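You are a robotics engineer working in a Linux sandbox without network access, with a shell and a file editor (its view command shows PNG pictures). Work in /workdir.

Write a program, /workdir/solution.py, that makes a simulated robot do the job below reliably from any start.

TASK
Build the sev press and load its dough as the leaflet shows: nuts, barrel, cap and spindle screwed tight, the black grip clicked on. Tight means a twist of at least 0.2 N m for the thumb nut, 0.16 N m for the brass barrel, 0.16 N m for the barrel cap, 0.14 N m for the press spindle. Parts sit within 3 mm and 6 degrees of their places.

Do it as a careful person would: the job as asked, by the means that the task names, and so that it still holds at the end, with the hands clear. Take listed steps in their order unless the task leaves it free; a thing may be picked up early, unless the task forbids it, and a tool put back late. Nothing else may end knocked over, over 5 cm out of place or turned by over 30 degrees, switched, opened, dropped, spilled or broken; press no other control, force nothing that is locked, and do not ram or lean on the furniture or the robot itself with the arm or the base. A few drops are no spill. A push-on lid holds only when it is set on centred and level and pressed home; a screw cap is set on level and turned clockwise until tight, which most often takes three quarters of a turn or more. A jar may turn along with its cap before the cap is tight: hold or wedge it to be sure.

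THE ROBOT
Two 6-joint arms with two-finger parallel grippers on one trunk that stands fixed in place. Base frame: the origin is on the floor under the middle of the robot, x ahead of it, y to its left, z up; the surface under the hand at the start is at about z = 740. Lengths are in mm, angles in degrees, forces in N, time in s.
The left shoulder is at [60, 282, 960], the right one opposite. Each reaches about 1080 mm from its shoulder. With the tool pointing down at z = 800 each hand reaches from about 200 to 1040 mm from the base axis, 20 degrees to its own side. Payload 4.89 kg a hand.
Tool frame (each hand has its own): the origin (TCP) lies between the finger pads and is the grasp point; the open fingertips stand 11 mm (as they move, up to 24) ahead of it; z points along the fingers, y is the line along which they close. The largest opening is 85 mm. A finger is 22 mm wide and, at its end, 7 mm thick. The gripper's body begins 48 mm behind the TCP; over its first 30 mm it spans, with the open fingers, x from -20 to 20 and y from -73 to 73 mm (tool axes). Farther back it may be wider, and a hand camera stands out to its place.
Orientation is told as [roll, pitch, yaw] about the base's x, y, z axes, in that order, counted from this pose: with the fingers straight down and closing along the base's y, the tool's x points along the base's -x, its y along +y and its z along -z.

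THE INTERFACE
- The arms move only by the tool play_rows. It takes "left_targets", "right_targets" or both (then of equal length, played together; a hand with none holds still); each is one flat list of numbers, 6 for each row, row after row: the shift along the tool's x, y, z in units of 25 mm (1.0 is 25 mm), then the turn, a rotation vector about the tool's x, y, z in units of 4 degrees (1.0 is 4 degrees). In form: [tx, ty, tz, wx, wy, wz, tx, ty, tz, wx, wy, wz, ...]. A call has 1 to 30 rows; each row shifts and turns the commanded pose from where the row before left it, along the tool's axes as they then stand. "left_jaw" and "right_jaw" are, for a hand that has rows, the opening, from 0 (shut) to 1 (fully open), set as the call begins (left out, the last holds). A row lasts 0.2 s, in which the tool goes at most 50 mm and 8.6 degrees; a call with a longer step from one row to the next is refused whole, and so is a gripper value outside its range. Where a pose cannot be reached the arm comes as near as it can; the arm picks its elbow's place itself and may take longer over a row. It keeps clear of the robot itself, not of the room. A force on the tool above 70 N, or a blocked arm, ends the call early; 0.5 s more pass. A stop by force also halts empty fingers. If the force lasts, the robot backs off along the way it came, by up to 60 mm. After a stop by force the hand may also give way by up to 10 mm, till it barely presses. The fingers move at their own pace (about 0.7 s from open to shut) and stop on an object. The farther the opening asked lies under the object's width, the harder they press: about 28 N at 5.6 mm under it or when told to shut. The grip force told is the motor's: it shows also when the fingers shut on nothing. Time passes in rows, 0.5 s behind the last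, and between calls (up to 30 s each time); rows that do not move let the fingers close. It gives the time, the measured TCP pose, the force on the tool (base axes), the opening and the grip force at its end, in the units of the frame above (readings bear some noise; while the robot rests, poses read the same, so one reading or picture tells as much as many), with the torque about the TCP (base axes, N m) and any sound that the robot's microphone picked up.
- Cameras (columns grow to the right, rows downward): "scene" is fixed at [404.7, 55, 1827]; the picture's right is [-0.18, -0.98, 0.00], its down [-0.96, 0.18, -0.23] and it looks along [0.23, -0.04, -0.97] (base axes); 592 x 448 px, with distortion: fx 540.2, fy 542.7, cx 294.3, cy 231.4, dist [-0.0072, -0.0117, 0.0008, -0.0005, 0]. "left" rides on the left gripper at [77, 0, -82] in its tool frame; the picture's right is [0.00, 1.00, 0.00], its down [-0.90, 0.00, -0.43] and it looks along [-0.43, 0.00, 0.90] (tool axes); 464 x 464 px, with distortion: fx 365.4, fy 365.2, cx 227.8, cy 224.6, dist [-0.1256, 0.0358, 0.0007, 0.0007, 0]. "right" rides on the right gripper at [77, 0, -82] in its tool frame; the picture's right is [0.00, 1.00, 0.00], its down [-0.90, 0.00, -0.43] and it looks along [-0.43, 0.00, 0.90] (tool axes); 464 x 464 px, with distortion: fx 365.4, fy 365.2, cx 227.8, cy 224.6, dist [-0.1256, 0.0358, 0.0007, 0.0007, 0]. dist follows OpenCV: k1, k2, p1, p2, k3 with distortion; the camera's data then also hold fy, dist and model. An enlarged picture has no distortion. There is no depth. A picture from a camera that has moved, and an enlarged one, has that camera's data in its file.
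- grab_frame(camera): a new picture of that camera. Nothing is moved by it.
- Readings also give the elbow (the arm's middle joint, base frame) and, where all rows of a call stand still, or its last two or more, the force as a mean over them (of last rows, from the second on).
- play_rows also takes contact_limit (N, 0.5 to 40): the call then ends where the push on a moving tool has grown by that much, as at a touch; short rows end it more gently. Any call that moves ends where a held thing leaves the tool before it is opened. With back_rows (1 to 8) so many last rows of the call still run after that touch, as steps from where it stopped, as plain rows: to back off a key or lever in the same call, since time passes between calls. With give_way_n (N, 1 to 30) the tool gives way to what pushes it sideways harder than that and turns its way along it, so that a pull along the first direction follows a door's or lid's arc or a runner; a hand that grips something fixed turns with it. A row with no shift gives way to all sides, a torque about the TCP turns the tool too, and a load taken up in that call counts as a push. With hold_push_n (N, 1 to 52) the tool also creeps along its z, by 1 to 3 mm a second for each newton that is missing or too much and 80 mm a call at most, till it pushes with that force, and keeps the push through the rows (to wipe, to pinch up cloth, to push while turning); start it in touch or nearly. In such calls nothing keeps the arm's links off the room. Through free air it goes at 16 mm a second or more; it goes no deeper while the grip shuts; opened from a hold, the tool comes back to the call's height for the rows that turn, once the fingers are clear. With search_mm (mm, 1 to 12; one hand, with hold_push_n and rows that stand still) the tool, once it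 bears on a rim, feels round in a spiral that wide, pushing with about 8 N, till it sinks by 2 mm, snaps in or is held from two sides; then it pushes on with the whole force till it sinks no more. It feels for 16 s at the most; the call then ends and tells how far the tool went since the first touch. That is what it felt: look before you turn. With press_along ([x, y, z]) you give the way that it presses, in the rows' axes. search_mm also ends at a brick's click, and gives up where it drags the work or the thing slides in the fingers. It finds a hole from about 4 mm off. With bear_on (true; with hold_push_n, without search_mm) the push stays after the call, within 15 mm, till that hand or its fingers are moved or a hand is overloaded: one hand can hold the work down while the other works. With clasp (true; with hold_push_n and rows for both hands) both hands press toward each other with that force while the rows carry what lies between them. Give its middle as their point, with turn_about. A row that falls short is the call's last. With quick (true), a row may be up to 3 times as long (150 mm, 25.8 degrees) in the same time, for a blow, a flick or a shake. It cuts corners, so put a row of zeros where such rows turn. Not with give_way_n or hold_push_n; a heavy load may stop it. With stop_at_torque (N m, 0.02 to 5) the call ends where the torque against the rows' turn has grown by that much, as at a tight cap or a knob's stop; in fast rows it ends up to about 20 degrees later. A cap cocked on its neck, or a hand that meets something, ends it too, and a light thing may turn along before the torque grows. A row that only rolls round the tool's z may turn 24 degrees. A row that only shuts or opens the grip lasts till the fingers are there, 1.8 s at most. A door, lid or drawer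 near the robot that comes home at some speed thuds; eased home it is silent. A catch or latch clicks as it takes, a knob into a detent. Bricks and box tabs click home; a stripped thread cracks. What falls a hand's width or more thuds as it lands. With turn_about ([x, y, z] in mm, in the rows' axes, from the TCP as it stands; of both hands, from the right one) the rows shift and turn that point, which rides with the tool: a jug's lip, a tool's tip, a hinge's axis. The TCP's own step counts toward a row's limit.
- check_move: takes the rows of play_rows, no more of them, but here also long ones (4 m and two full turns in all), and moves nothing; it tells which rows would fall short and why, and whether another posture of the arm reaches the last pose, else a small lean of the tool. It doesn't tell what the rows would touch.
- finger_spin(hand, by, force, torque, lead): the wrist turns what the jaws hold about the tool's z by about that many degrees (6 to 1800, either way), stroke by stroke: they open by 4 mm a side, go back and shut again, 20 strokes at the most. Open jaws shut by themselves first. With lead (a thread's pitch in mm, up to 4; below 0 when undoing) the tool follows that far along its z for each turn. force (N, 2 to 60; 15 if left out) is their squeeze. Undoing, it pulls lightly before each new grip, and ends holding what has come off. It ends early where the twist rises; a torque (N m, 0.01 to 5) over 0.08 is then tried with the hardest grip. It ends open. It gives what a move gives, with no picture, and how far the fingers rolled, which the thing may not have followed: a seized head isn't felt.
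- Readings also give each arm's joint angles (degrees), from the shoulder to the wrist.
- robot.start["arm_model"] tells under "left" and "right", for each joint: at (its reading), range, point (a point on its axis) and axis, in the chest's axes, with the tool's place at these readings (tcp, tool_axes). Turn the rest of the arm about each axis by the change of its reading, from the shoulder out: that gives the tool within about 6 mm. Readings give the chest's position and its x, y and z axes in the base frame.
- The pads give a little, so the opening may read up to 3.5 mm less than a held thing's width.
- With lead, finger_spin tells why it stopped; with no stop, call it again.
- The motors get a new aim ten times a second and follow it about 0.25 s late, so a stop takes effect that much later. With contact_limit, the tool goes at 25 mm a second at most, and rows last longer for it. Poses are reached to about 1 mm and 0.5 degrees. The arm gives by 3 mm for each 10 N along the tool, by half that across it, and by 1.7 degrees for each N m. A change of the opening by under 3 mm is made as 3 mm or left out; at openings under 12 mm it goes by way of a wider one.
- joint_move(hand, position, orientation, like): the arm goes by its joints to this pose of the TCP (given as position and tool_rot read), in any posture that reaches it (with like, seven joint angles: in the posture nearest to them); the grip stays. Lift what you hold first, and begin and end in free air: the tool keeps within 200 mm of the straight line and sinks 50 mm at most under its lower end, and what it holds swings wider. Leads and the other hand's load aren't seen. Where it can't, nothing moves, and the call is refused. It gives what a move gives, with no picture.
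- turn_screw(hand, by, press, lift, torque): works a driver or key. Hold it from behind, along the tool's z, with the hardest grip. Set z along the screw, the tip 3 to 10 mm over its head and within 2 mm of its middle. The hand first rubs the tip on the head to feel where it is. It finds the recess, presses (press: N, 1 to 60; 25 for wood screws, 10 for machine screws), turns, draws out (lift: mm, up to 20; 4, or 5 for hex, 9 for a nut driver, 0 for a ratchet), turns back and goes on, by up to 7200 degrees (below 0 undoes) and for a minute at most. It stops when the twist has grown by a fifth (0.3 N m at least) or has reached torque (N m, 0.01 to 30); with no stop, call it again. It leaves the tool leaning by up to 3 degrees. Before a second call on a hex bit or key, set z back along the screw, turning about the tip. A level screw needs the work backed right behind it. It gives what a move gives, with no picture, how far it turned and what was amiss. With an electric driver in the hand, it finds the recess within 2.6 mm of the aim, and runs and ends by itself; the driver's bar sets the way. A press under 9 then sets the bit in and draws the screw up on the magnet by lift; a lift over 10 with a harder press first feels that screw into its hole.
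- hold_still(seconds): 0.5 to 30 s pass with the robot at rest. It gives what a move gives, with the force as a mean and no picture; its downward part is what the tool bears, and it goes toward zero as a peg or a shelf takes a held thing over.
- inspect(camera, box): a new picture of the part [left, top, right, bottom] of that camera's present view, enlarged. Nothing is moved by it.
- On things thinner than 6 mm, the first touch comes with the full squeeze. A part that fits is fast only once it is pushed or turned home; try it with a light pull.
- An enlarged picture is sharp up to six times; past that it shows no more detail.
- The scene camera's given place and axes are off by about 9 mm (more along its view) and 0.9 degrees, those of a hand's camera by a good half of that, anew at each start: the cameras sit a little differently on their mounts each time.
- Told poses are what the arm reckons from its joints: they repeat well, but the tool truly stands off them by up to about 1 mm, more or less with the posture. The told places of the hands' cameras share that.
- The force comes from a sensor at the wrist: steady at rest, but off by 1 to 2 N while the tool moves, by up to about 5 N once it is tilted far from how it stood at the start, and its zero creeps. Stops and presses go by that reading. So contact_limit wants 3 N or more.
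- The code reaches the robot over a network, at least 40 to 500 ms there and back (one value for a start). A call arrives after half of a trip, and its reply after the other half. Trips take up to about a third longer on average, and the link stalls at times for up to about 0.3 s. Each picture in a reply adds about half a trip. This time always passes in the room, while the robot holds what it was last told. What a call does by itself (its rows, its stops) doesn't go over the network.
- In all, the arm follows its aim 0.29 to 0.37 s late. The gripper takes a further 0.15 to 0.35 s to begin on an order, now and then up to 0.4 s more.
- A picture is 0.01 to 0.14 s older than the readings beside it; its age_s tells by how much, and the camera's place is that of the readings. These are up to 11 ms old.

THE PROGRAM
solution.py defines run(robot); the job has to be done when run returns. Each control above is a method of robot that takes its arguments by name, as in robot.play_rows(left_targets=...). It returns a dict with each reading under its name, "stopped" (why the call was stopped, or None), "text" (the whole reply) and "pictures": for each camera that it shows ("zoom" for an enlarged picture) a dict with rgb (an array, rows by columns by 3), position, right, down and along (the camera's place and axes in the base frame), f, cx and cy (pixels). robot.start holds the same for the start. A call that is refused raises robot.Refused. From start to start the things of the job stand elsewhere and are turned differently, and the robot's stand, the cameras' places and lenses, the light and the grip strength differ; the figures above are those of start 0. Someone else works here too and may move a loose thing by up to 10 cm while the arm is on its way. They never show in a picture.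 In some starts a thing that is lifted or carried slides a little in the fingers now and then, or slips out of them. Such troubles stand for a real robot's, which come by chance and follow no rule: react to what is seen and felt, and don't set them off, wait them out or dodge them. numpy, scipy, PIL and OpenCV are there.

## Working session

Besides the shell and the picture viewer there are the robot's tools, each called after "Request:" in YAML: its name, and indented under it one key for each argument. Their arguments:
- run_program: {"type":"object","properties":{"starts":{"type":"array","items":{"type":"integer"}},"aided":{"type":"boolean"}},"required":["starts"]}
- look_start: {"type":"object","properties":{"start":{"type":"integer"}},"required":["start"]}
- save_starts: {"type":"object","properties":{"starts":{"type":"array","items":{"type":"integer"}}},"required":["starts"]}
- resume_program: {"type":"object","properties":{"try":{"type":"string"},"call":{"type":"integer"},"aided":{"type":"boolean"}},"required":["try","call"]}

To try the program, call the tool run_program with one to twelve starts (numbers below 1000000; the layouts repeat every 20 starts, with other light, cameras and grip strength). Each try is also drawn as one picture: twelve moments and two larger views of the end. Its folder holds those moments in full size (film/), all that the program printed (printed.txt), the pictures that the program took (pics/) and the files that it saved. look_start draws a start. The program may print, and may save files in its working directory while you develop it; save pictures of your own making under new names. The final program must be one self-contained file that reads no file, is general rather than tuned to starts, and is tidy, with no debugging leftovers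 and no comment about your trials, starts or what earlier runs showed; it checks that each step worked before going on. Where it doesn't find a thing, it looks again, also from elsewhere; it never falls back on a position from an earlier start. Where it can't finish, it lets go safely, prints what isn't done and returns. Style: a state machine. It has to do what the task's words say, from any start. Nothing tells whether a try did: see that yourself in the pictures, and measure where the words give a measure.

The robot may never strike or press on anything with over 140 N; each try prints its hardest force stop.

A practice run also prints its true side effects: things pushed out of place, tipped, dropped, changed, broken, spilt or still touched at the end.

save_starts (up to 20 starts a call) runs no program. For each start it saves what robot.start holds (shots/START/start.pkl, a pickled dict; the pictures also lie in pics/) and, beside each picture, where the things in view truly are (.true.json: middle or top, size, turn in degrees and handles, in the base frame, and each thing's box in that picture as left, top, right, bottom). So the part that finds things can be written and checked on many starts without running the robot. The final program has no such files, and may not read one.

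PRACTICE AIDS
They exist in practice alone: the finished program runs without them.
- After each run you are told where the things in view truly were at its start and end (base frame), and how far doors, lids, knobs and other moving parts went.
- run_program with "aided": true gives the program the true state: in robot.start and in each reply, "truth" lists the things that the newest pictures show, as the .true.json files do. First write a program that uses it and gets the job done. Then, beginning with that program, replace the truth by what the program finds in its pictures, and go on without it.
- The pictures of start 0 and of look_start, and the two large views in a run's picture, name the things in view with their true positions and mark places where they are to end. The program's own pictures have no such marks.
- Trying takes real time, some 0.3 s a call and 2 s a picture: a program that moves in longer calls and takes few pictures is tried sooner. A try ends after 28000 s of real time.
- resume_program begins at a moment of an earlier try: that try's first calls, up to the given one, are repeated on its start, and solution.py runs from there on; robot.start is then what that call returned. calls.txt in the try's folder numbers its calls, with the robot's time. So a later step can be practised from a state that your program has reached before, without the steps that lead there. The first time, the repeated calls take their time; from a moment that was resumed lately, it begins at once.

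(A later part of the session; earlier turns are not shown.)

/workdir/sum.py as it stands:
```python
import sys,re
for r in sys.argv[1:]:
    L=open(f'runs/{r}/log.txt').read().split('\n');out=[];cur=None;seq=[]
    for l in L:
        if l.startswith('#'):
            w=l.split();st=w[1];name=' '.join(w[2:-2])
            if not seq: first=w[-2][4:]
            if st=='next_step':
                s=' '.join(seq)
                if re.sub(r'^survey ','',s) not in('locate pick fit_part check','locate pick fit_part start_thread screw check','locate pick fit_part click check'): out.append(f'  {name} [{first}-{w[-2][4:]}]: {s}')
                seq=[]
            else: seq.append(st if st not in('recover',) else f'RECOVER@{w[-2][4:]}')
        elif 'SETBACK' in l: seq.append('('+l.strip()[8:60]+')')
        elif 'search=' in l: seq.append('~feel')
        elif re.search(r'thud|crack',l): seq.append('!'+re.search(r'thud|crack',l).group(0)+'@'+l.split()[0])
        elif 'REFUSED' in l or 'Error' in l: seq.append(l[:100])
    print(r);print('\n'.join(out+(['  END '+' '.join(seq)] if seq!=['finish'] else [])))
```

```bash
cd /workdir && python sum.py $(ls runs/*/log.txt | cut -d/ -f2| grep -E '^(01[478])_' | grep -v 018_start25) 2>&1 | cut -c1-220; grep -H "left the tool" runs/01[478]*/log.txt | cut -c1-190
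```

```text
014_start0
  cradle [135-203]: locate pick fit_part (a move was stopped (stopped in row 6 (left hand): th) RECOVER@150 set_down (there is no way to set it down) RECOVER@151 survey locate pick fit_part check
  thumb nut [299-367]: locate pick set_down locate pick fit_part start_thread screw check
  steel die [367-429]: locate pick locate (it is not where it was seen) RECOVER@378 survey locate pick fit_part check
  dough roll [465-532]: locate pick (the fingers did not close on it) RECOVER@473 survey locate pick fit_part check
  press spindle [588-655]: locate pick fit_part start_thread ~feel fit_part ~feel start_thread check screw check
  black hand grip [655-728]: locate pick fit_part (a move was stopped (stopped in row 6 (right hand): t) RECOVER@665 survey locate pick fit_part click try_grip check
014_start15
  leg sleeve [70-95]: locate pick fit_part ~feel check
  thumb nut [162-243]: locate pick set_down locate pick set_down locate pick fit_part start_thread screw check
  dough roll [411-474]: locate pick (the fingers did not close on it) RECOVER@422 survey locate pick fit_part check
  press spindle [534-657]: locate pick locate pick locate pick fit_part start_thread !thud@566 check locate (it is not where it was seen) RECOVER@581 survey locate pick fit_part start_thread check screw check
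  black hand grip [657-694]: locate pick fit_part click try_grip check
014_start2
  brass barrel [328-402]: locate pick locate (it is not where it was seen) RECOVER@338 survey locate pick fit_part start_thread screw check
  black hand grip [521-557]: locate pick fit_part click try_grip check
014_start6
  dough roll [374-422]: locate pick set_down locate pick fit_part check
  press spindle [481-535]: locate pick fit_part start_thread ~feel check screw check
  black hand grip [535-573]: locate pick fit_part click try_grip check
017_start21
  END survey
017_start23
  END survey
017_start30
  END survey
017_start32

017_start33
  END survey
017_start34
  END survey
017_start36
  press spindle [427-489]: locate pick set_down locate pick fit_part start_thread check screw check
017_start38
  thumb nut [155-285]: locate pick (it did not come up with the hand) RECOVER@167 survey locate pick locate (it is not where it was seen) RECOVER@208 survey locate pick fit_part start_thread screw check
  press spindle [516-578]: locate pick set_down locate pick fit_part start_thread check screw check
018_start21
  thumb nut [250-310]: locate pick set_down locate pick fit_part start_thread screw check
  brass barrel [333-384]: locate pick set_down locate pick fit_part start_thread screw check
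  dough roll [384-424]: locate pick set_down locate pick fit_part check
  press spindle [478-549]: locate pick set_down locate pick fit_part start_thread ~feel check screw check
018_start23
  press spindle [432-477]: locate pick fit_part start_thread check screw check
018_start24
  press spindle [429-475]: locate pick fit_part start_thread check screw check
018_start27
  leg sleeve [67-95]: locate pick fit_part ~feel check
  press spindle [434-529]: locate (it is not where it was seen) RECOVER@438 survey locate pick set_down locate pick fit_part start_thread check screw check
  black hand grip [529-594]: locate pick locate (it is not where it was seen) RECOVER@539 survey locate pick fit_part click check
018_start28
  cradle [130-196]: locate pick fit_part (a move was stopped (stopped in row 5 (left hand): th) RECOVER@143 survey locate pick fit_part check
018_start29
  catch dish [0-105]: survey locate pick locate (it is not where it was seen) RECOVER@55 survey locate pick fit_part check
  cradle [169-193]: locate pick fit_part ~feel check
  thumb nut [292-428]: locate pick fit_part (a move was stopped (stopped in row 5 (left hand): th) RECOVER@305 survey locate pick set_down locate pick set_down locate pick set_down locate pick fit_part start_thread screw
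  press spindle [559-604]: locate pick fit_part start_thread check screw check
018_start30
  leg sleeve [65-89]: locate pick fit_part ~feel check
  dough roll [348-388]: locate pick set_down locate pick fit_part check
  press spindle [442-488]: locate pick fit_part start_thread check screw check
  END locate pick locate (it is not where it was seen) RECOVER@498 survey locate pick fit_part !thud@537 (a move was stopped (stopped in row 9 (right hand): t) RECOVER@540 survey locate pick fit_part !thud@581 (a move wa
018_start33
  press spindle [422-471]: locate pick fit_part start_thread check screw check
018_start34
  press spindle [434-488]: locate pick fit_part start_thread ~feel check screw check
runs/014_start0/log.txt:   150 t298.6 l n19  p[793.4, 372.8, 874.4] r[-9.5, -0.4, -7.7] F[-0.2, 0.8, 0.9] T[-0.11, -0.03, 0.01] w4.3 g2.0 STOP stopped in row 6 (left hand): the held thing le
runs/014_start0/log.txt:  SETBACK a move was stopped (stopped in row 6 (left hand): the held thing left the tool; the commanded pose is now the measured one)
runs/014_start0/log.txt:   473 t994.8 r n1 jaw=35 p[721.1, -236.0, 796.9] r[-0.1, 0.3, 68.5] F[-0.5, 0.4, 0.7] T[-0.05, -0.09, 0.02] w35.5 g0.5 STOP stopped in row 1 (right hand): the held t
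runs/014_start0/log.txt:   665 t1411.7 r n15  p[649.3, -229.2, 890.4] r[0.1, 0.2, 58.7] F[-1.0, 0.2, 0.6] T[-0.04, -0.16, -0.01] w0.0 g0.0 STOP stopped in row 6 (right hand): the held thing 
runs/014_start0/log.txt:  SETBACK a move was stopped (stopped in row 6 (right hand): the held thing left the tool; the commanded pose is now the measured one)
runs/014_start15/log.txt:   421 t862.1 r n1 jaw=35 p[752.4, -202.8, 795.1] r[0.1, -0.3, 68.7] F[0.5, -0.7, 0.0] T[0.08, 0.06, 0.01] w38.0 g0.2 STOP stopped in row 1 (right hand): the held th
runs/014_start15/log.txt:   422 t863.7 r n1 jaw=35 p[752.3, -203.2, 794.7] r[0.0, -0.3, 68.7] F[0.5, -1.1, 0.1] T[0.13, 0.05, 0.0] w36.4 g0.1 STOP stopped in row 1 (right hand): the held thi
runs/014_start6/log.txt:   388 t632.8 r n1 jaw=35 p[775.4, -255.3, 796.4] r[0.0, -0.1, 62.9] F[0.2, 0.2, 0.3] T[-0.03, 0.05, 0.0] w36.0 g1.8 STOP stopped in row 1 (right hand): the held thin
runs/014_start6/log.txt:   416 t677.9 l n9 contact=4 p[742.6, 139.5, 901.4] r[-0.4, 1.4, 132.2] F[-0.6, 0.4, -0.2] T[-0.08, -0.07, 0.04] w35.7 g1.6 STOP stopped in row 5 (left hand): the hel
runs/017_start38/log.txt:   164 t314.2 l n4  p[526.0, 301.2, 804.9] r[-0.2, -0.1, 56.3] F[-0.3, 0.0, -0.1] T[0.0, -0.05, -0.03] w0.0 g29.9 STOP stopped in row 4 (left hand): the held thing l
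runs/018_start23/log.txt:   361 t745.8 r n1 jaw=34.5 p[761.0, -155.1, 797.6] r[-0.3, -0.4, 66.5] F[0.1, -0.1, 0.3] T[-0.01, 0.01, 0.03] w34.6 g0.7 STOP stopped in row 1 (right hand): the hel
runs/018_start28/log.txt:   140 t208.6 l n16  p[741.4, 372.7, 856.5] r[-5.3, 4.5, -5.9] F[0.4, -0.1, 0.8] T[0.02, 0.05, -0.01] w0.0 g21.3 STOP stopped in row 5 (left hand): the held thing le
runs/018_start28/log.txt:  SETBACK a move was stopped (stopped in row 5 (left hand): the held thing left the tool; the commanded pose is now the measured one)
runs/018_start29/log.txt:   302 t539.7 l n13  p[603.9, 267.1, 861.2] r[-0.3, 0.2, -53.1] F[0.1, -0.2, 1.0] T[0.02, 0.03, 0.01] w0.0 g28.7 STOP stopped in row 5 (left hand): the held thing le
runs/018_start29/log.txt:  SETBACK a move was stopped (stopped in row 5 (left hand): the held thing left the tool; the commanded pose is now the measured one)
runs/018_start30/log.txt:   537 t956.4 r n18  p[585.3, -132.2, 919.9] r[0.2, 0.0, -129.5] F[0.0, 0.1, -0.9] T[-0.03, 0.0, -0.04] w14.8 g1.2 STOP stopped in row 9 (right hand): the held thing
runs/018_start30/log.txt:  SETBACK a move was stopped (stopped in row 9 (right hand): the held thing left the tool; the commanded pose is now the measured one)
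runs/018_start30/log.txt:   581 t1018.5 r n18  p[585.7, -62.9, 936.2] r[0.1, -0.3, 74.2] F[0.3, 0.4, 0.0] T[-0.06, 0.04, -0.04] w13.0 g1.4 STOP stopped in row 11 (right hand): the held thing
runs/018_start30/log.txt:  SETBACK a move was stopped (stopped in row 11 (right hand): the held thing left the tool; the commanded pose is now the measured one)
```

```bash
cd /workdir && cp -r src src_018 && cat ed.py && cat mock.py && cat build.sh && python tw.py $(ls runs | grep -E '^018_' | grep -v 25) 2>&1 | cut -c1-260
```

```text
def sub(p,*pairs):
    p='/workdir/src/'+[f for f in __import__('os').listdir('/workdir/src') if f.startswith(p+'_')][0];s=open(p).read()
    for a,b in pairs:
        assert s.count(a)==1,(p,a,s.count(a))
        s=s.replace(a,b)
    open(p,'w').write(s)
# kinematic mock with simple seats and faked vision
exec(open('data.py').read())
import sys,traceback
class Refused(Exception): pass
def layout_items(s):
    K=found(s);fur=[i for i in K if i.shape in(BOARD,HOLDER,RAILS,LEAFLET)]
    foot=np.mean([b.pose.p for b in fur if b.shape is BOARD],axis=0)+158*EX
    fur.append(Item(WALL,Pose(foot+185*EX)))
    fits=[Item(SHAPES[n],Pose(p,R),sc) for n,p,R,sc,_,_ in pickle.load(open(f'v/fits{s}.pkl','rb'))]
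    loose=[]
    for t in truth(s):
        sh=NAMES.get(t['name'])
        if sh in(None,BASE): continue
        c=true_middle(t)
        f=[i for i in fits if i.shape is sh and np.linalg.norm(i.middle-c)<12]
        if f: loose.append(f[0])
        else: loose.append(Item(sh,Pose([c[0],c[1],t['foot_top_z'][0]],turn(EZ,t['yaw']+(0 if sh is CRADLE else 0)))))
    return true_base(s),fur,loose
class Sim:
    Refused=Refused
    def __init__(s,n):
        s.start=pickle.load(open(f'/workdir/shots/{n}/start.pkl','rb'));s.r=dict(s.start);s.r.update(stopped=None,text='');s.t=0;s.calls=0
        s.base,s.fur,s.loose=layout_items(n);s.items=[Item(BASE,s.base)]+s.loose
        s.H={}
        for h in('left','right'):
            s.H[h]=dict(pose=Pose(s.r[h+'_position'],Rotation.from_euler('xyz',s.r[h+'_tool_rot'],degrees=True).as_matrix()@TOOL_DOWN),w=85.,g=0,held=None,T=0)
        s.turned={};s.warn=set()
    def rep(s,**k):
        s.calls+=1;s.r['t']=round(s.t,1);s.r.pop('heard',None);s.r['stopped']=None
        for h,H in s.H.items():
            s.r[h+'_position']=H['pose'].p.round(1).tolist();s.r[h+'_tool_rot']=Rotation.from_matrix(H['pose'].R@TOOL_DOWN).as_euler('xyz',degrees=True).round(1).tolist()
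            s.r[h+'_gripper_width']=round(H['w'],1);s.r[h+'_gripper_force']=H['g'];s.r[h+'_ft_torque']=[0,0,H['T']]
        s.r.update(k);return dict(s.r)
    def seat(s,it):
        if it.shape in REVERSIBLE and it.pose.tilt>170:
            F=Pose(it.shape.height*EZ,turn(EX,180));it.pose=it.pose@F
            for H in s.H.values():
                if H['held'] and H['held'][0] is it: H['held']=(it,H['held'][1]@F)
        loc=s.base.local(it.pose.p)
        for st in STEPS:
            if st.shape is it.shape and np.linalg.norm(loc[:2]-st.at[:2])<2.5 and it.pose.tilt<6: return st
    def floor(s,it):
        st=s.seat(it)
        if st: return 740+st.rest-(s.turned.get(it,0)/360*st.thread.pitch if st.thread else 0)-it.pose.p[2]
        return 740-it.lowest
    def jaw(s,H,w):
        if H['held'] and w>H['w']:
            it=H['held'][0];H['held']=None;H['T']=0;st=s.seat(it);d=s.floor(it)
            if d<-3 and not(st and -d<st.drop+2): print('      !! dropped',it.shape.name,round(d,1))
            it.pose=it.pose.moved(d*EZ)
            if st:
                it.pose=Pose([*s.base.apply(st.at)[:2],it.pose.p[2]],swing(it.pose.axis,EZ)@it.pose.R)
        if H['held']: return
        if w<H['w']:
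            best=None
            for it in s.items[1:]:
                if it.gap(H['pose'].p)>60: continue
                cl=np.vstack([x.surface(1.) for x in it.shape.solids])
                L=H['pose'].local(it.pose.apply(cl));tip=fingertip_lead(H['w']-10)
                m=(abs(L[:,0])<11)&(L[:,2]<tip-.3)&(L[:,2]>tip-38)&(abs(L[:,1])<H['w']/2+1)
                if m.any():
                    wd=np.ptp(L[m,1]);m=m&(L[:,2]<fingertip_lead(wd)-.2)
                    if m.any() and (best is None or np.ptp(L[m,1])>best[0]): best=(np.ptp(L[m,1]),it,(L[m,1].max()+L[m,1].min())/2)
            if best and best[0]>w:
                wd,it,off=best
                if abs(off)>1.5: print('      !! off centre',it.shape.name,round(off,1))
                H['w']=wd-1;H['g']=2 if it.shape is DOUGH else 28;H['held']=(it,H['pose'].inverse()@it.pose);return
        H['w']=w;H['g']=28 if w==0 else 0
    def collide(s,h,H,pose):
        B=hand_balls(round(H['w']));P=pose.apply(B[:,:3]);r=B[:,3]
        for it in s.items+s.fur:
            if H['held'] and it is H['held'][0]: continue
            if (it.gap(P)-r).min()<0:
                d=(it.distance(P)-r).min()
                if d<-.4: return f'{h} hand in {it.shape.name} {d:.0f}'
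            if H['held'] and not s.seat(H['held'][0]):
                c=(pose@H['held'][1]).apply(H['held'][0].shape.cloud)
                if it.gap(c).min()<0 and it.distance(c).min()<-2.5: return f'{H["held"][0].shape.name} in {it.shape.name}'
        if (P[:,2]-r).min()<739.7: return f'{h} hand in table'
        o=s.H['left' if h=='right' else 'right']['pose']
        if np.linalg.norm(o.p-pose.p)<230: return 'hands close'
    def play_rows(s,**k):
        stopped=None;extra={};n=0
        for h,H in s.H.items():
            if h+'_targets' not in k: continue
            rows=np.array(k[h+'_targets']).reshape(-1,6)*([25]*3+[4]*3);assert 1<=len(rows)<=30
            for w in rows:
                if np.linalg.norm(w[:3])>50 or np.linalg.norm(w[3:])>max(8.6,24*(not np.any(w[:5]))): raise Refused(str(w))
            if h+'_jaw' in k: assert 0<=k[h+'_jaw']<=1;s.jaw(H,85*k[h+'_jaw'])
            if 'hold_push_n' in k and H['held']:
                it=H['held'][0];d=s.floor(it)
                if d>-20: H['pose']=H['pose'].moved(d*EZ);it.pose=H['pose']@H['held'][1]
            if k.get('hold_push_n',0)>25 and H['w']==0:
                g=[i for i in s.items if i.shape is GRIP][0];g.pose=Pose([*g.pose.p[:2],924],g.pose.R);extra['heard']='a click'
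            about=Pose(k.get('turn_about',(0,0,0)))
            for w in rows:
                sub=max(1,int(np.linalg.norm(w[:3])/(0.5 if 'contact_limit' in k else 12)));n+=max(1,np.linalg.norm(w[:3])/5) if 'contact_limit' in k else 1
                for j in range(sub):
                    Rs=Rotation.from_rotvec(w[3:]/sub,degrees=True).as_matrix()
                    back=Rotation.from_rotvec(-w[3:]/sub*j,degrees=True).as_matrix()
                    new=H['pose']@about@Pose(back@w[:3]/sub,Rs)@about.inverse()
                    if ARMS[h].posture(new).margin<-3 and (h,'reach') not in s.warn: s.warn.add((h,'reach'));print('      !! out of reach',h,new.p.round(),ARMS[h].posture(new).angles.round())
                    if H['held']:
                        s.seat(H['held'][0]);it,rel=H['held'];old=it.pose;it.pose=new@rel;st=s.seat(it)
                        if st and st.thread and it.pose.p[2]<740+st.rest+5:
                            a=-rotvec(it.pose.R@old.R.T)[2];tot=(st.rest-st.home)/st.thread.pitch*360
                            if s.floor(it)>-1.5 or s.turned.get(it,0)>10:
                                s.turned[it]=min(max(s.turned.get(it,0)+a,0),tot)
                                if s.turned[it]>10 and new.p[2]-H['pose'].p[2]>.2: it.pose=old;stopped='touch';break
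                                new=new.moved(s.floor(it)*EZ);it.pose=new@rel
                                H['T']=.02+max(0,s.turned[it]-tot+30)*.01
                                if H['T']>k.get('stop_at_torque',9): H['pose']=new;stopped='torque';break
                        elif s.floor(it)>0 and new.p[2]<H['pose'].p[2]-.01:
                            if 'contact_limit' not in k: print('      !! pressed',it.shape.name)
                            it.pose=old;stopped='touch';break
                    c=s.collide(h,H,new)
                    if c and 'contact_limit' in k:
                        print('      (touch)',c) if 'black hand' not in c else 0;stopped='touch'
                        if H['held']: it.pose=old
                        break
                    if c and c not in s.warn: s.warn.add(c);print('      !!',c,new.p.round(),STATE[0])
                    H['pose']=new
                if stopped: break
        s.t+=.9+.2*n/sum(h+'_targets' in k for h in s.H);return s.rep(stopped=stopped,**extra)
    def inspect(s,camera,box):
        assert 0<=box[0]<box[2]<=464 and 0<=box[1]<box[3]<=464,box
        s.t+=.5;return dict(s.rep(),pictures={'zoom':None})
class View:
    def __init__(s,p,arm): s.hand=arm.name;s.told=Pose()
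def fit(shape,views,pose,*a,**k):
    if shape.name=='press': return Item(shape,SIM.base,.8,100)
    mid=pose.apply(shape.middle)
    it=min((i for i in SIM.items if i.shape is shape),key=lambda i:np.linalg.norm(i.middle-mid))
    if np.linalg.norm(it.middle-mid)>25: return Item(shape,pose,.1,0)
    ax=it.pose.axis
    if shape in REVERSIBLE and ax@pose.axis<0: ax=-ax
    R=swing(pose.axis,ax)@pose.R
    if shape.period:
        a=rotvec(R.T@it.pose.R)[2];R=R@turn(EZ,wrap(a,shape.period))
    return Item(shape,Pose(it.middle-R@shape.middle,R),.8,100)
def best_fit(shape,views,guesses,*a,**k): return fit(shape,views,k.get('prior') or guesses[0])
def recognise(item,views,occ): return fit(item.shape,views,item.pose)
def calibrate(views,guess): return np.zeros(6),Item(BASE,SIM.base,.8)
class TopView:
    def __init__(s,*a): pass
    def find_press(s,shape,last=None): return Item(shape,SIM.base)
    def find_furniture(s): return list(SIM.fur)
    def explain(s,i): pass
    def find_cloths(s): return None
    def find_parts(s,shapes,unlike): return [Item(i.shape,i.pose,.7) for i in SIM.loose if not SIM.seat(i)]
STATE=['']
V='-v' in sys.argv
def wrapstate(name):
    f=getattr(Job,name)
    def g(self,*a):
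        STATE[0]=name;t=time.process_time()
        try: return f(self,*a)
        finally:
            dt=time.process_time()-t;LOG.append(f'{name}'+(f'/{self.arm.name[0]}' if name=='pick' else '')+(f'({dt:.0f}s)' if dt>4 else ''))
    g.__name__=name;setattr(Job,name,g)
for n in 'survey locate pick set_down fit_part start_thread screw click try_grip check recover finish give_up'.split(): wrapstate(n)
_next=Job.next_step
def nxt(self):
    L=[l for l in LOG if l not in('locate','fit_part','check','start_thread','screw','click')]
    if V or len(L)>1 or len(LOG)>7: print(f'   {self.step.shape.name} t{SIM.t:.0f}:',' '.join(LOG))
    LOG.clear()
    import io
    with contextlib.redirect_stdout(io.StringIO()): return _next(self)
Job.next_step=nxt
_pg=plan_grasp
def plan_grasp(world,arm,item,*a):
    g=_pg(world,arm,item,*a)
    if g and (V or item.pose.tilt>3 or g.hold.tilt<179):
        tool=g.pose@g.hold.inverse();LOG.append(f'[tilt{item.pose.tilt:.0f} tool{180-tool.tilt:.0f} lean{180-g.hold.tilt:.0f} w{g.band.width} h{g.band.height} open{g.opening:.0f}]')
    return g
for n in [int(a) for a in sys.argv[1:] if a!='-v']:
    print('== layout',n);SIM=Sim(n);LOG=[];job=Job(SIM);ARMS={a.name:a for a in job.arms};t0=time.time()
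    try: job.run()
    except Exception: traceback.print_exc(limit=-4)
    print('  ',' '.join(LOG),f'| sim {SIM.t:.0f}s calls {SIM.calls} real {time.time()-t0:.0f}s')
#!/bin/bash
# build.sh [dev [statefile]] : dev adds the logging wrapper
cd /workdir; cat src/[a-i]_*.py > solution.py
if [ -n "$1" ]; then cat exp/debug.py >> solution.py; sed -i 's/print(f"{self.step.shape.name}: fitted")/pass/' solution.py; fi
if [ -n "$2" ]; then sed -i "s|^RESUME=None|RESUME='$2'|; s|def run(self):|def run(self, state=None):|; s|^        state = self.survey|        state = state or self.survey|" solution.py; fi
python -c "import runpy;runpy.run_path('solution.py')"
018_start21 nut rise0.0 3 2 -21 36 /1376 | nut rise0.1 1 1 -26 39 /1375 | nut rise0.0 1 2 -25 38 /1374 | barrel rise0.0 3 -23 28 /626 | cap rise0.0 2 -22 28 /623 | spindle rise5.8 nostop | spindle rise0.0 1 -23 24 28 /1219 | snap@hold=20
    least: {'calibrate_cameras': (0.81, 'base'), 'locate': (0.66, 'cradle'), 'pick': (0.65, 'cradle'), 'pick1': (0.51, 'spindle'), 'see_load': (0.31, 'cradle'), 'see_press': (0.45, 'press'), 'check': (0.53, 'sleeve'), 'see_seat': (0.48, 'cradle')}
018_start23 nut rise0.0 2 3 -20 38 /1374 | nut rise0.0 2 2 -24 41 /1417 | nut rise0.1 3 3 -26 41 /1399 | barrel rise-0.1 6 -20 26 33 /628 | cap rise0.0 5 -18 28 34 /641 | spindle rise0.1 5 6 -15 27 /1212 | snap@hold=20
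    least: {'calibrate_cameras': (0.82, 'base'), 'locate': (0.65, 'spindle'), 'pick': (0.67, 'spindle'), 'pick1': (0.6, 'spindle'), 'see_load': (0.36, 'cap'), 'see_press': (0.57, 'press'), 'check': (0.54, 'roll'), 'see_seat': (0.43, 'cap')}
018_start24 nut rise0.0 2 3 -22 36 /1413 | nut rise0.0 3 2 -21 39 /1407 | nut rise0.0 2 2 -24 40 /1397 | barrel rise0.0 -17 23 28 31 /633 | cap rise0.0 5 -23 32 /630 | spindle rise0.1 0 -25 25 31 /1220 | snap@hold=20
    least: {'calibrate_cameras': (0.84, 'base'), 'locate': (0.69, 'spindle'), 'pick': (0.72, 'spindle'), 'pick1': (0.67, 'spindle'), 'see_load': (0.39, 'cradle'), 'see_press': (0.51, 'press'), 'check': (0.58, 'spindle'), 'see_seat': (0.5, 'cradle')}
018_start27 nut rise0.0 3 2 -3 56 /1380 | nut rise0.0 1 1 -19 34 /1374 | nut rise0.0 1 3 8 64 /1368 | barrel rise-0.1 1 -21 30 /622 | cap rise0.0 4 -21 29 /623 | spindle rise0.0 3 -21 27 30 /1216 | snap@hold=20
    least: {'calibrate_cameras': (0.82, 'base'), 'locate': (0.12, 'grip'), 'pick': (0.55, 'grip'), 'pick1': (0.09, 'grip'), 'see_load': (0.42, 'cradle'), 'see_press': (0.46, 'press'), 'check': (0.58, 'spindle'), 'see_seat': (0.37, 'cap')}
018_start28 nut rise0.0 2 2 -19 36 /1361 | nut rise0.0 3 2 -23 37 /1355 | nut rise0.0 2 4 -16 38 /1383 | barrel rise0.0 4 -23 30 /623 | cap rise0.1 4 -20 28 /623 | spindle rise0.0 4 -21 26 30 /1172 | snap@hold=20
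    least: {'calibrate_cameras': (0.84, 'base'), 'locate': (0.67, 'cradle'), 'pick': (0.66, 'cradle'), 'pick1': (0.63, 'cradle'), 'see_load': (0.61, 'nut'), 'see_press': (0.5, 'press'), 'check': (0.58, 'sleeve'), 'see_seat': (0.54, 'spindle')}
018_start29 nut rise0.0 -6 23 31 40 /1398 | nut rise0.0 3 5 12 61 /1378 | nut rise0.0 3 4 -20 39 /1408 | barrel rise0.0 4 -21 31 /624 | cap rise0.0 4 -21 28 /622 | spindle rise0.0 4 4 -19 27 /1210 | snap@hold=35
    least: {'calibrate_cameras': (0.82, 'base'), 'locate': (0.18, 'dish'), 'pick': (0.6, 'dish'), 'pick1': (0.11, 'dish'), 'see_load': (0.19, 'cradle'), 'see_press': (0.44, 'press'), 'check': (0.53, 'sleeve'), 'see_seat': (0.54, 'spindle')}
018_start30 nut rise0.0 3 3 -2 50 /1366 | nut rise0.0 3 2 -2 53 /1376 | nut rise0.0 2 3 -22 39 /1347 | barrel rise0.0 2 -26 29 /624 | cap rise0.0 1 -23 27 /623 | spindle rise0.0 0 -25 21 23 /1212
    least: {'calibrate_cameras': (0.81, 'base'), 'locate': (0.14, 'grip'), 'pick': (0.45, 'grip'), 'pick1': (0.11, 'grip'), 'see_load': (0.42, 'spindle'), 'see_press': (0.51, 'press'), 'check': (0.57, 'sleeve'), 'see_seat': (0.54, 'cap')}
018_start33 nut rise0.0 2 4 -20 39 /1405 | nut rise0.0 3 3 -21 38 /1390 | nut rise0.0 4 5 -21 40 /1395 | barrel rise0.0 6 -23 32 /624 | cap rise0.0 6 -20 30 /623 | spindle rise0.1 20 24 26 28 /1228 | snap@hold=20
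    least: {'calibrate_cameras': (0.82, 'base'), 'locate': (0.66, 'cradle'), 'pick': (0.66, 'cradle'), 'pick1': (0.64, 'cradle'), 'see_load': (0.37, 'cradle'), 'see_press': (0.47, 'press'), 'check': (0.55, 'sleeve'), 'see_seat': (0.13, 'cap')}
018_start34 nut rise0.0 11 8 18 35 /1389 | nut rise0.1 4 4 -21 40 /1376 | nut rise0.0 5 5 -16 34 /1416 | barrel rise0.0 4 -24 30 /622 | cap rise0.0 5 -19 27 /625 | spindle rise3.1 nostop | spindle rise0.1 2 -21 23 30 /1215 | snap@hold=35
    least: {'calibrate_cameras': (0.86, 'base'), 'locate': (0.65, 'spindle'), 'pick': (0.68, 'spindle'), 'pick1': (0.66, 'spindle'), 'see_load': (0.25, 'spindle'), 'see_press': (0.5, 'press'), 'check': (0.62, 'spindle'), 'see_seat': (0.52, 'cradle')}
```

```bash
cd /workdir && for r in runs/01[78]_*; do [ -f $r/log.txt ] && grep -A1 'see_load.fit' $r/log.txt | grep see_load | paste - - | awk -v r=${r#runs/} '{match($0,/sc[0-9.]+/); a=substr($0,RSTART+2,RLENGTH-2); if (a<0.45) print r, $0}' | sed 's/, /,/g; s/> see_load//g; s/TRUE[^>]*\t/ /' | cut -c1-260; done; grep -B3 -A12 'see_seat.*sc0.13' runs/018_start33/log.txt | cut -c1-200
```

```text
017_start32   .fit v[143] cradle sc0.24 su-38 p[614.8,105.4,848.7] tilt0.5 yaw23.4    .best_fit v[143] cradle sc0.76 su221 p[612.3,105.4,848.6] tilt0.4 yaw23.7 TRUE [607.0,120.0,855.0] tilt0 z[848.0,863.0]
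017_start36   .fit v[148] cradle sc0.23 su-36 p[703.7,129.1,849.0] tilt0.6 yaw-30.1    .best_fit v[148] cradle sc0.75 su213 p[703.1,130.9,848.8] tilt0.6 yaw-30.2 TRUE [710.0,144.0,856.0] tilt1 z[848.0,864.0]
018_start21   .fit v[151] cradle sc0.31 su8 p[753.5,145.3,849.0] tilt0.6 yaw31.9    .best_fit v[151] cradle sc0.66 su167 p[754.4,146.2,849.4] tilt0.4 yaw31.7 TRUE [769.0,147.0,856.0] tilt0 z[849.0,864.0]
018_start23   .fit v[410] barrel cap sc0.36 su15 p[689.2,154.8,909.8] tilt1.4 yaw-109.1    .best_fit v[410] barrel cap sc0.67 su79 p[689.4,155.3,907.5] tilt0.1 yaw-109.6 TRUE [689.0,155.0,917.0] tilt0 z[907.0,928.0]
018_start24   .fit v[147] cradle sc0.39 su49 p[637.4,84.8,849.8] tilt0.3 yaw136.4    .best_fit v[147] cradle sc0.77 su226 p[636.6,85.2,850.2] tilt0.4 yaw136.2 TRUE [632.0,99.0,857.0] tilt0 z[850.0,865.0]
018_start27   .fit v[151] cradle sc0.42 su49 p[634.3,90.1,849.6] tilt1.2 yaw23.3    .best_fit v[151] cradle sc0.71 su157 p[635.3,88.7,848.9] tilt1.4 yaw23.0 TRUE [629.0,103.0,856.0] tilt1 z[847.0,864.0]
018_start29   .fit v[181] cradle sc0.19 su-63 p[718.2,81.4,849.6] tilt0.1 yaw27.6    .best_fit v[181] cradle sc0.50 su89 p[713.9,79.2,840.5] tilt4.8 yaw28.4 TRUE [729.0,78.0,847.0] tilt5 z[834.0,860.0]
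018_start29   .fit v[347] thumb nut sc0.33 su12 p[537.1,86.6,775.9] tilt90.1 yaw-149.9    .best_fit v[347] thumb nut sc0.70 su78 p[536.4,86.8,774.1] tilt90.5 yaw-149.2 TRUE [541.0,81.0,775.0] tilt90 z[758.0,791.0]
018_start30   .fit v[453] press spindle sc0.42 su26 p[749.0,97.8,910.5] tilt0.5 yaw108.7    .best_fit v[453] press spindle sc0.67 su56 p[746.8,100.6,909.9] tilt2.7 yaw108.1 TRUE [749.0,99.0,943.0] tilt2 z[909.0,978.0]
018_start33   .fit v[142] cradle sc0.37 su38 p[673.7,2.9,850.3] tilt0.2 yaw26.2    .best_fit v[142] cradle sc0.67 su182 p[674.1,3.9,851.0] tilt0.3 yaw26.5 TRUE [666.0,-9.0,857.0] tilt0 z[850.0,864.0]
018_start33   .fit v[435] press spindle sc0.44 su25 p[673.7,3.8,911.4] tilt0.4 yaw-33.9    .best_fit v[435] press spindle sc0.45 su25 p[674.3,4.2,912.1] tilt0.7 yaw-34.6 TRUE [676.0,3.0,945.0] tilt2 z[911.0,980.0]
018_start34   .fit v[445] press spindle sc0.25 su11 p[618.1,4.0,911.5] tilt0.4 yaw55.3    .best_fit v[445] press spindle sc0.58 su58 p[617.8,3.5,912.3] tilt1.3 yaw55.4 TRUE [618.0,4.0,945.0] tilt1 z[911.0,980.0]
  > see_load.fit v[435] press spindle sc0.44 su25 p[673.7, 3.8, 911.4] tilt0.4 yaw-33.9 TRUE [676.0, 3.0, 945.0] tilt2 z[911.0, 980.0]
  > see_load.best_fit v[435] press spindle sc0.45 su25 p[674.3, 4.2, 912.1] tilt0.7 yaw-34.6 TRUE [676.0, 3.0, 945.0] tilt2 z[911.0, 980.0]
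  > see_press.best_fit v[436, 435] press sc0.76 su228 p[673.4, 3.3, 739.8] tilt0.0 yaw26.1 TRUE [675.0, 2.0, 774.0] tilt0 z[740.0, 808.0]
  > see_seat.fit v[435] barrel cap sc0.13 su7 p[673.9, 3.1, 861.3] tilt0.0 yaw26.1 TRUE [675.0, 2.0, 871.0] tilt0 z[861.0, 881.0]
   437 t859.3 r n2  p[664.9, 8.2, 974.7] r[0.0, 40.2, 146.1] F[0.4, 1.9, -0.4] T[-0.14, 0.22, -0.14] w9.6 g34.9   
   438 t860.6 r n1  p[665.0, 9.3, 974.4] r[0.0, 40.1, 146.0] F[0.6, 1.9, 0.0] T[-0.14, 0.27, -0.16] w9.6 g35.3   
   439 t863.0 r n6 contact=4 p[664.9, 9.3, 965.4] r[-0.4, 40.6, 145.8] F[1.3, 1.8, 1.0] T[-0.14, 0.25, -0.16] w9.6 g35.0 STOP stopped in row 6 (right hand): the force on the tool changed by as much as
# start_thread press spindle call439 t863.0
   440 t865.4 r n7 hold=3.5 p[672.0, 13.6, 964.7] r[0.0, 40.4, 101.2] F[-0.5, 1.8, 2.1] T[-0.46, 0.29, -0.1] w9.6 g34.4   
   441 t868.0 r n12 contact=6 p[672.0, 13.4, 964.8] r[0.0, 40.2, 101.2] F[0.0, 3.1, -4.9] T[-0.39, 0.24, -0.11] w9.6 g34.9 STOP stopped in row 9 (right hand): the force on the tool changed by as much 
   442 t869.7 r n1 jaw=19.6 p[672.0, 13.4, 964.8] r[0.0, 40.2, 101.2] F[0.7, 2.3, -1.7] T[-0.44, 0.21, -0.11] w19.6 g0.0   
   443 t871.4 r n3  p[667.6, 35.4, 991.3] r[-0.1, 40.2, 101.2] F[0.5, 2.0, -2.1] T[-0.42, 0.18, -0.07] w19.6 g0.0   
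# check press spindle call443 t871.4
   444 t873.8 r n7 jaw=85 p[673.9, 2.9, 1004.0] r[-0.4, 0.0, 81.4] F[-0.4, -0.2, -0.1] T[0.03, -0.04, 0.01] w84.8 g0.0   
  > see_press.best_fit v[446] press sc0.68 su296 p[672.9, 3.1, 739.9] tilt0.0 yaw26.0 TRUE [675.0, 2.0, 774.0] tilt0 z[740.0, 808.0]
  > check.best_fit v[445] press spindle sc0.59 su55 p[673.6, 3.1, 879.1] tilt0.3 yaw26.0 TRUE [675.0, 2.0, 913.0] tilt0 z[879.0, 947.0]
```

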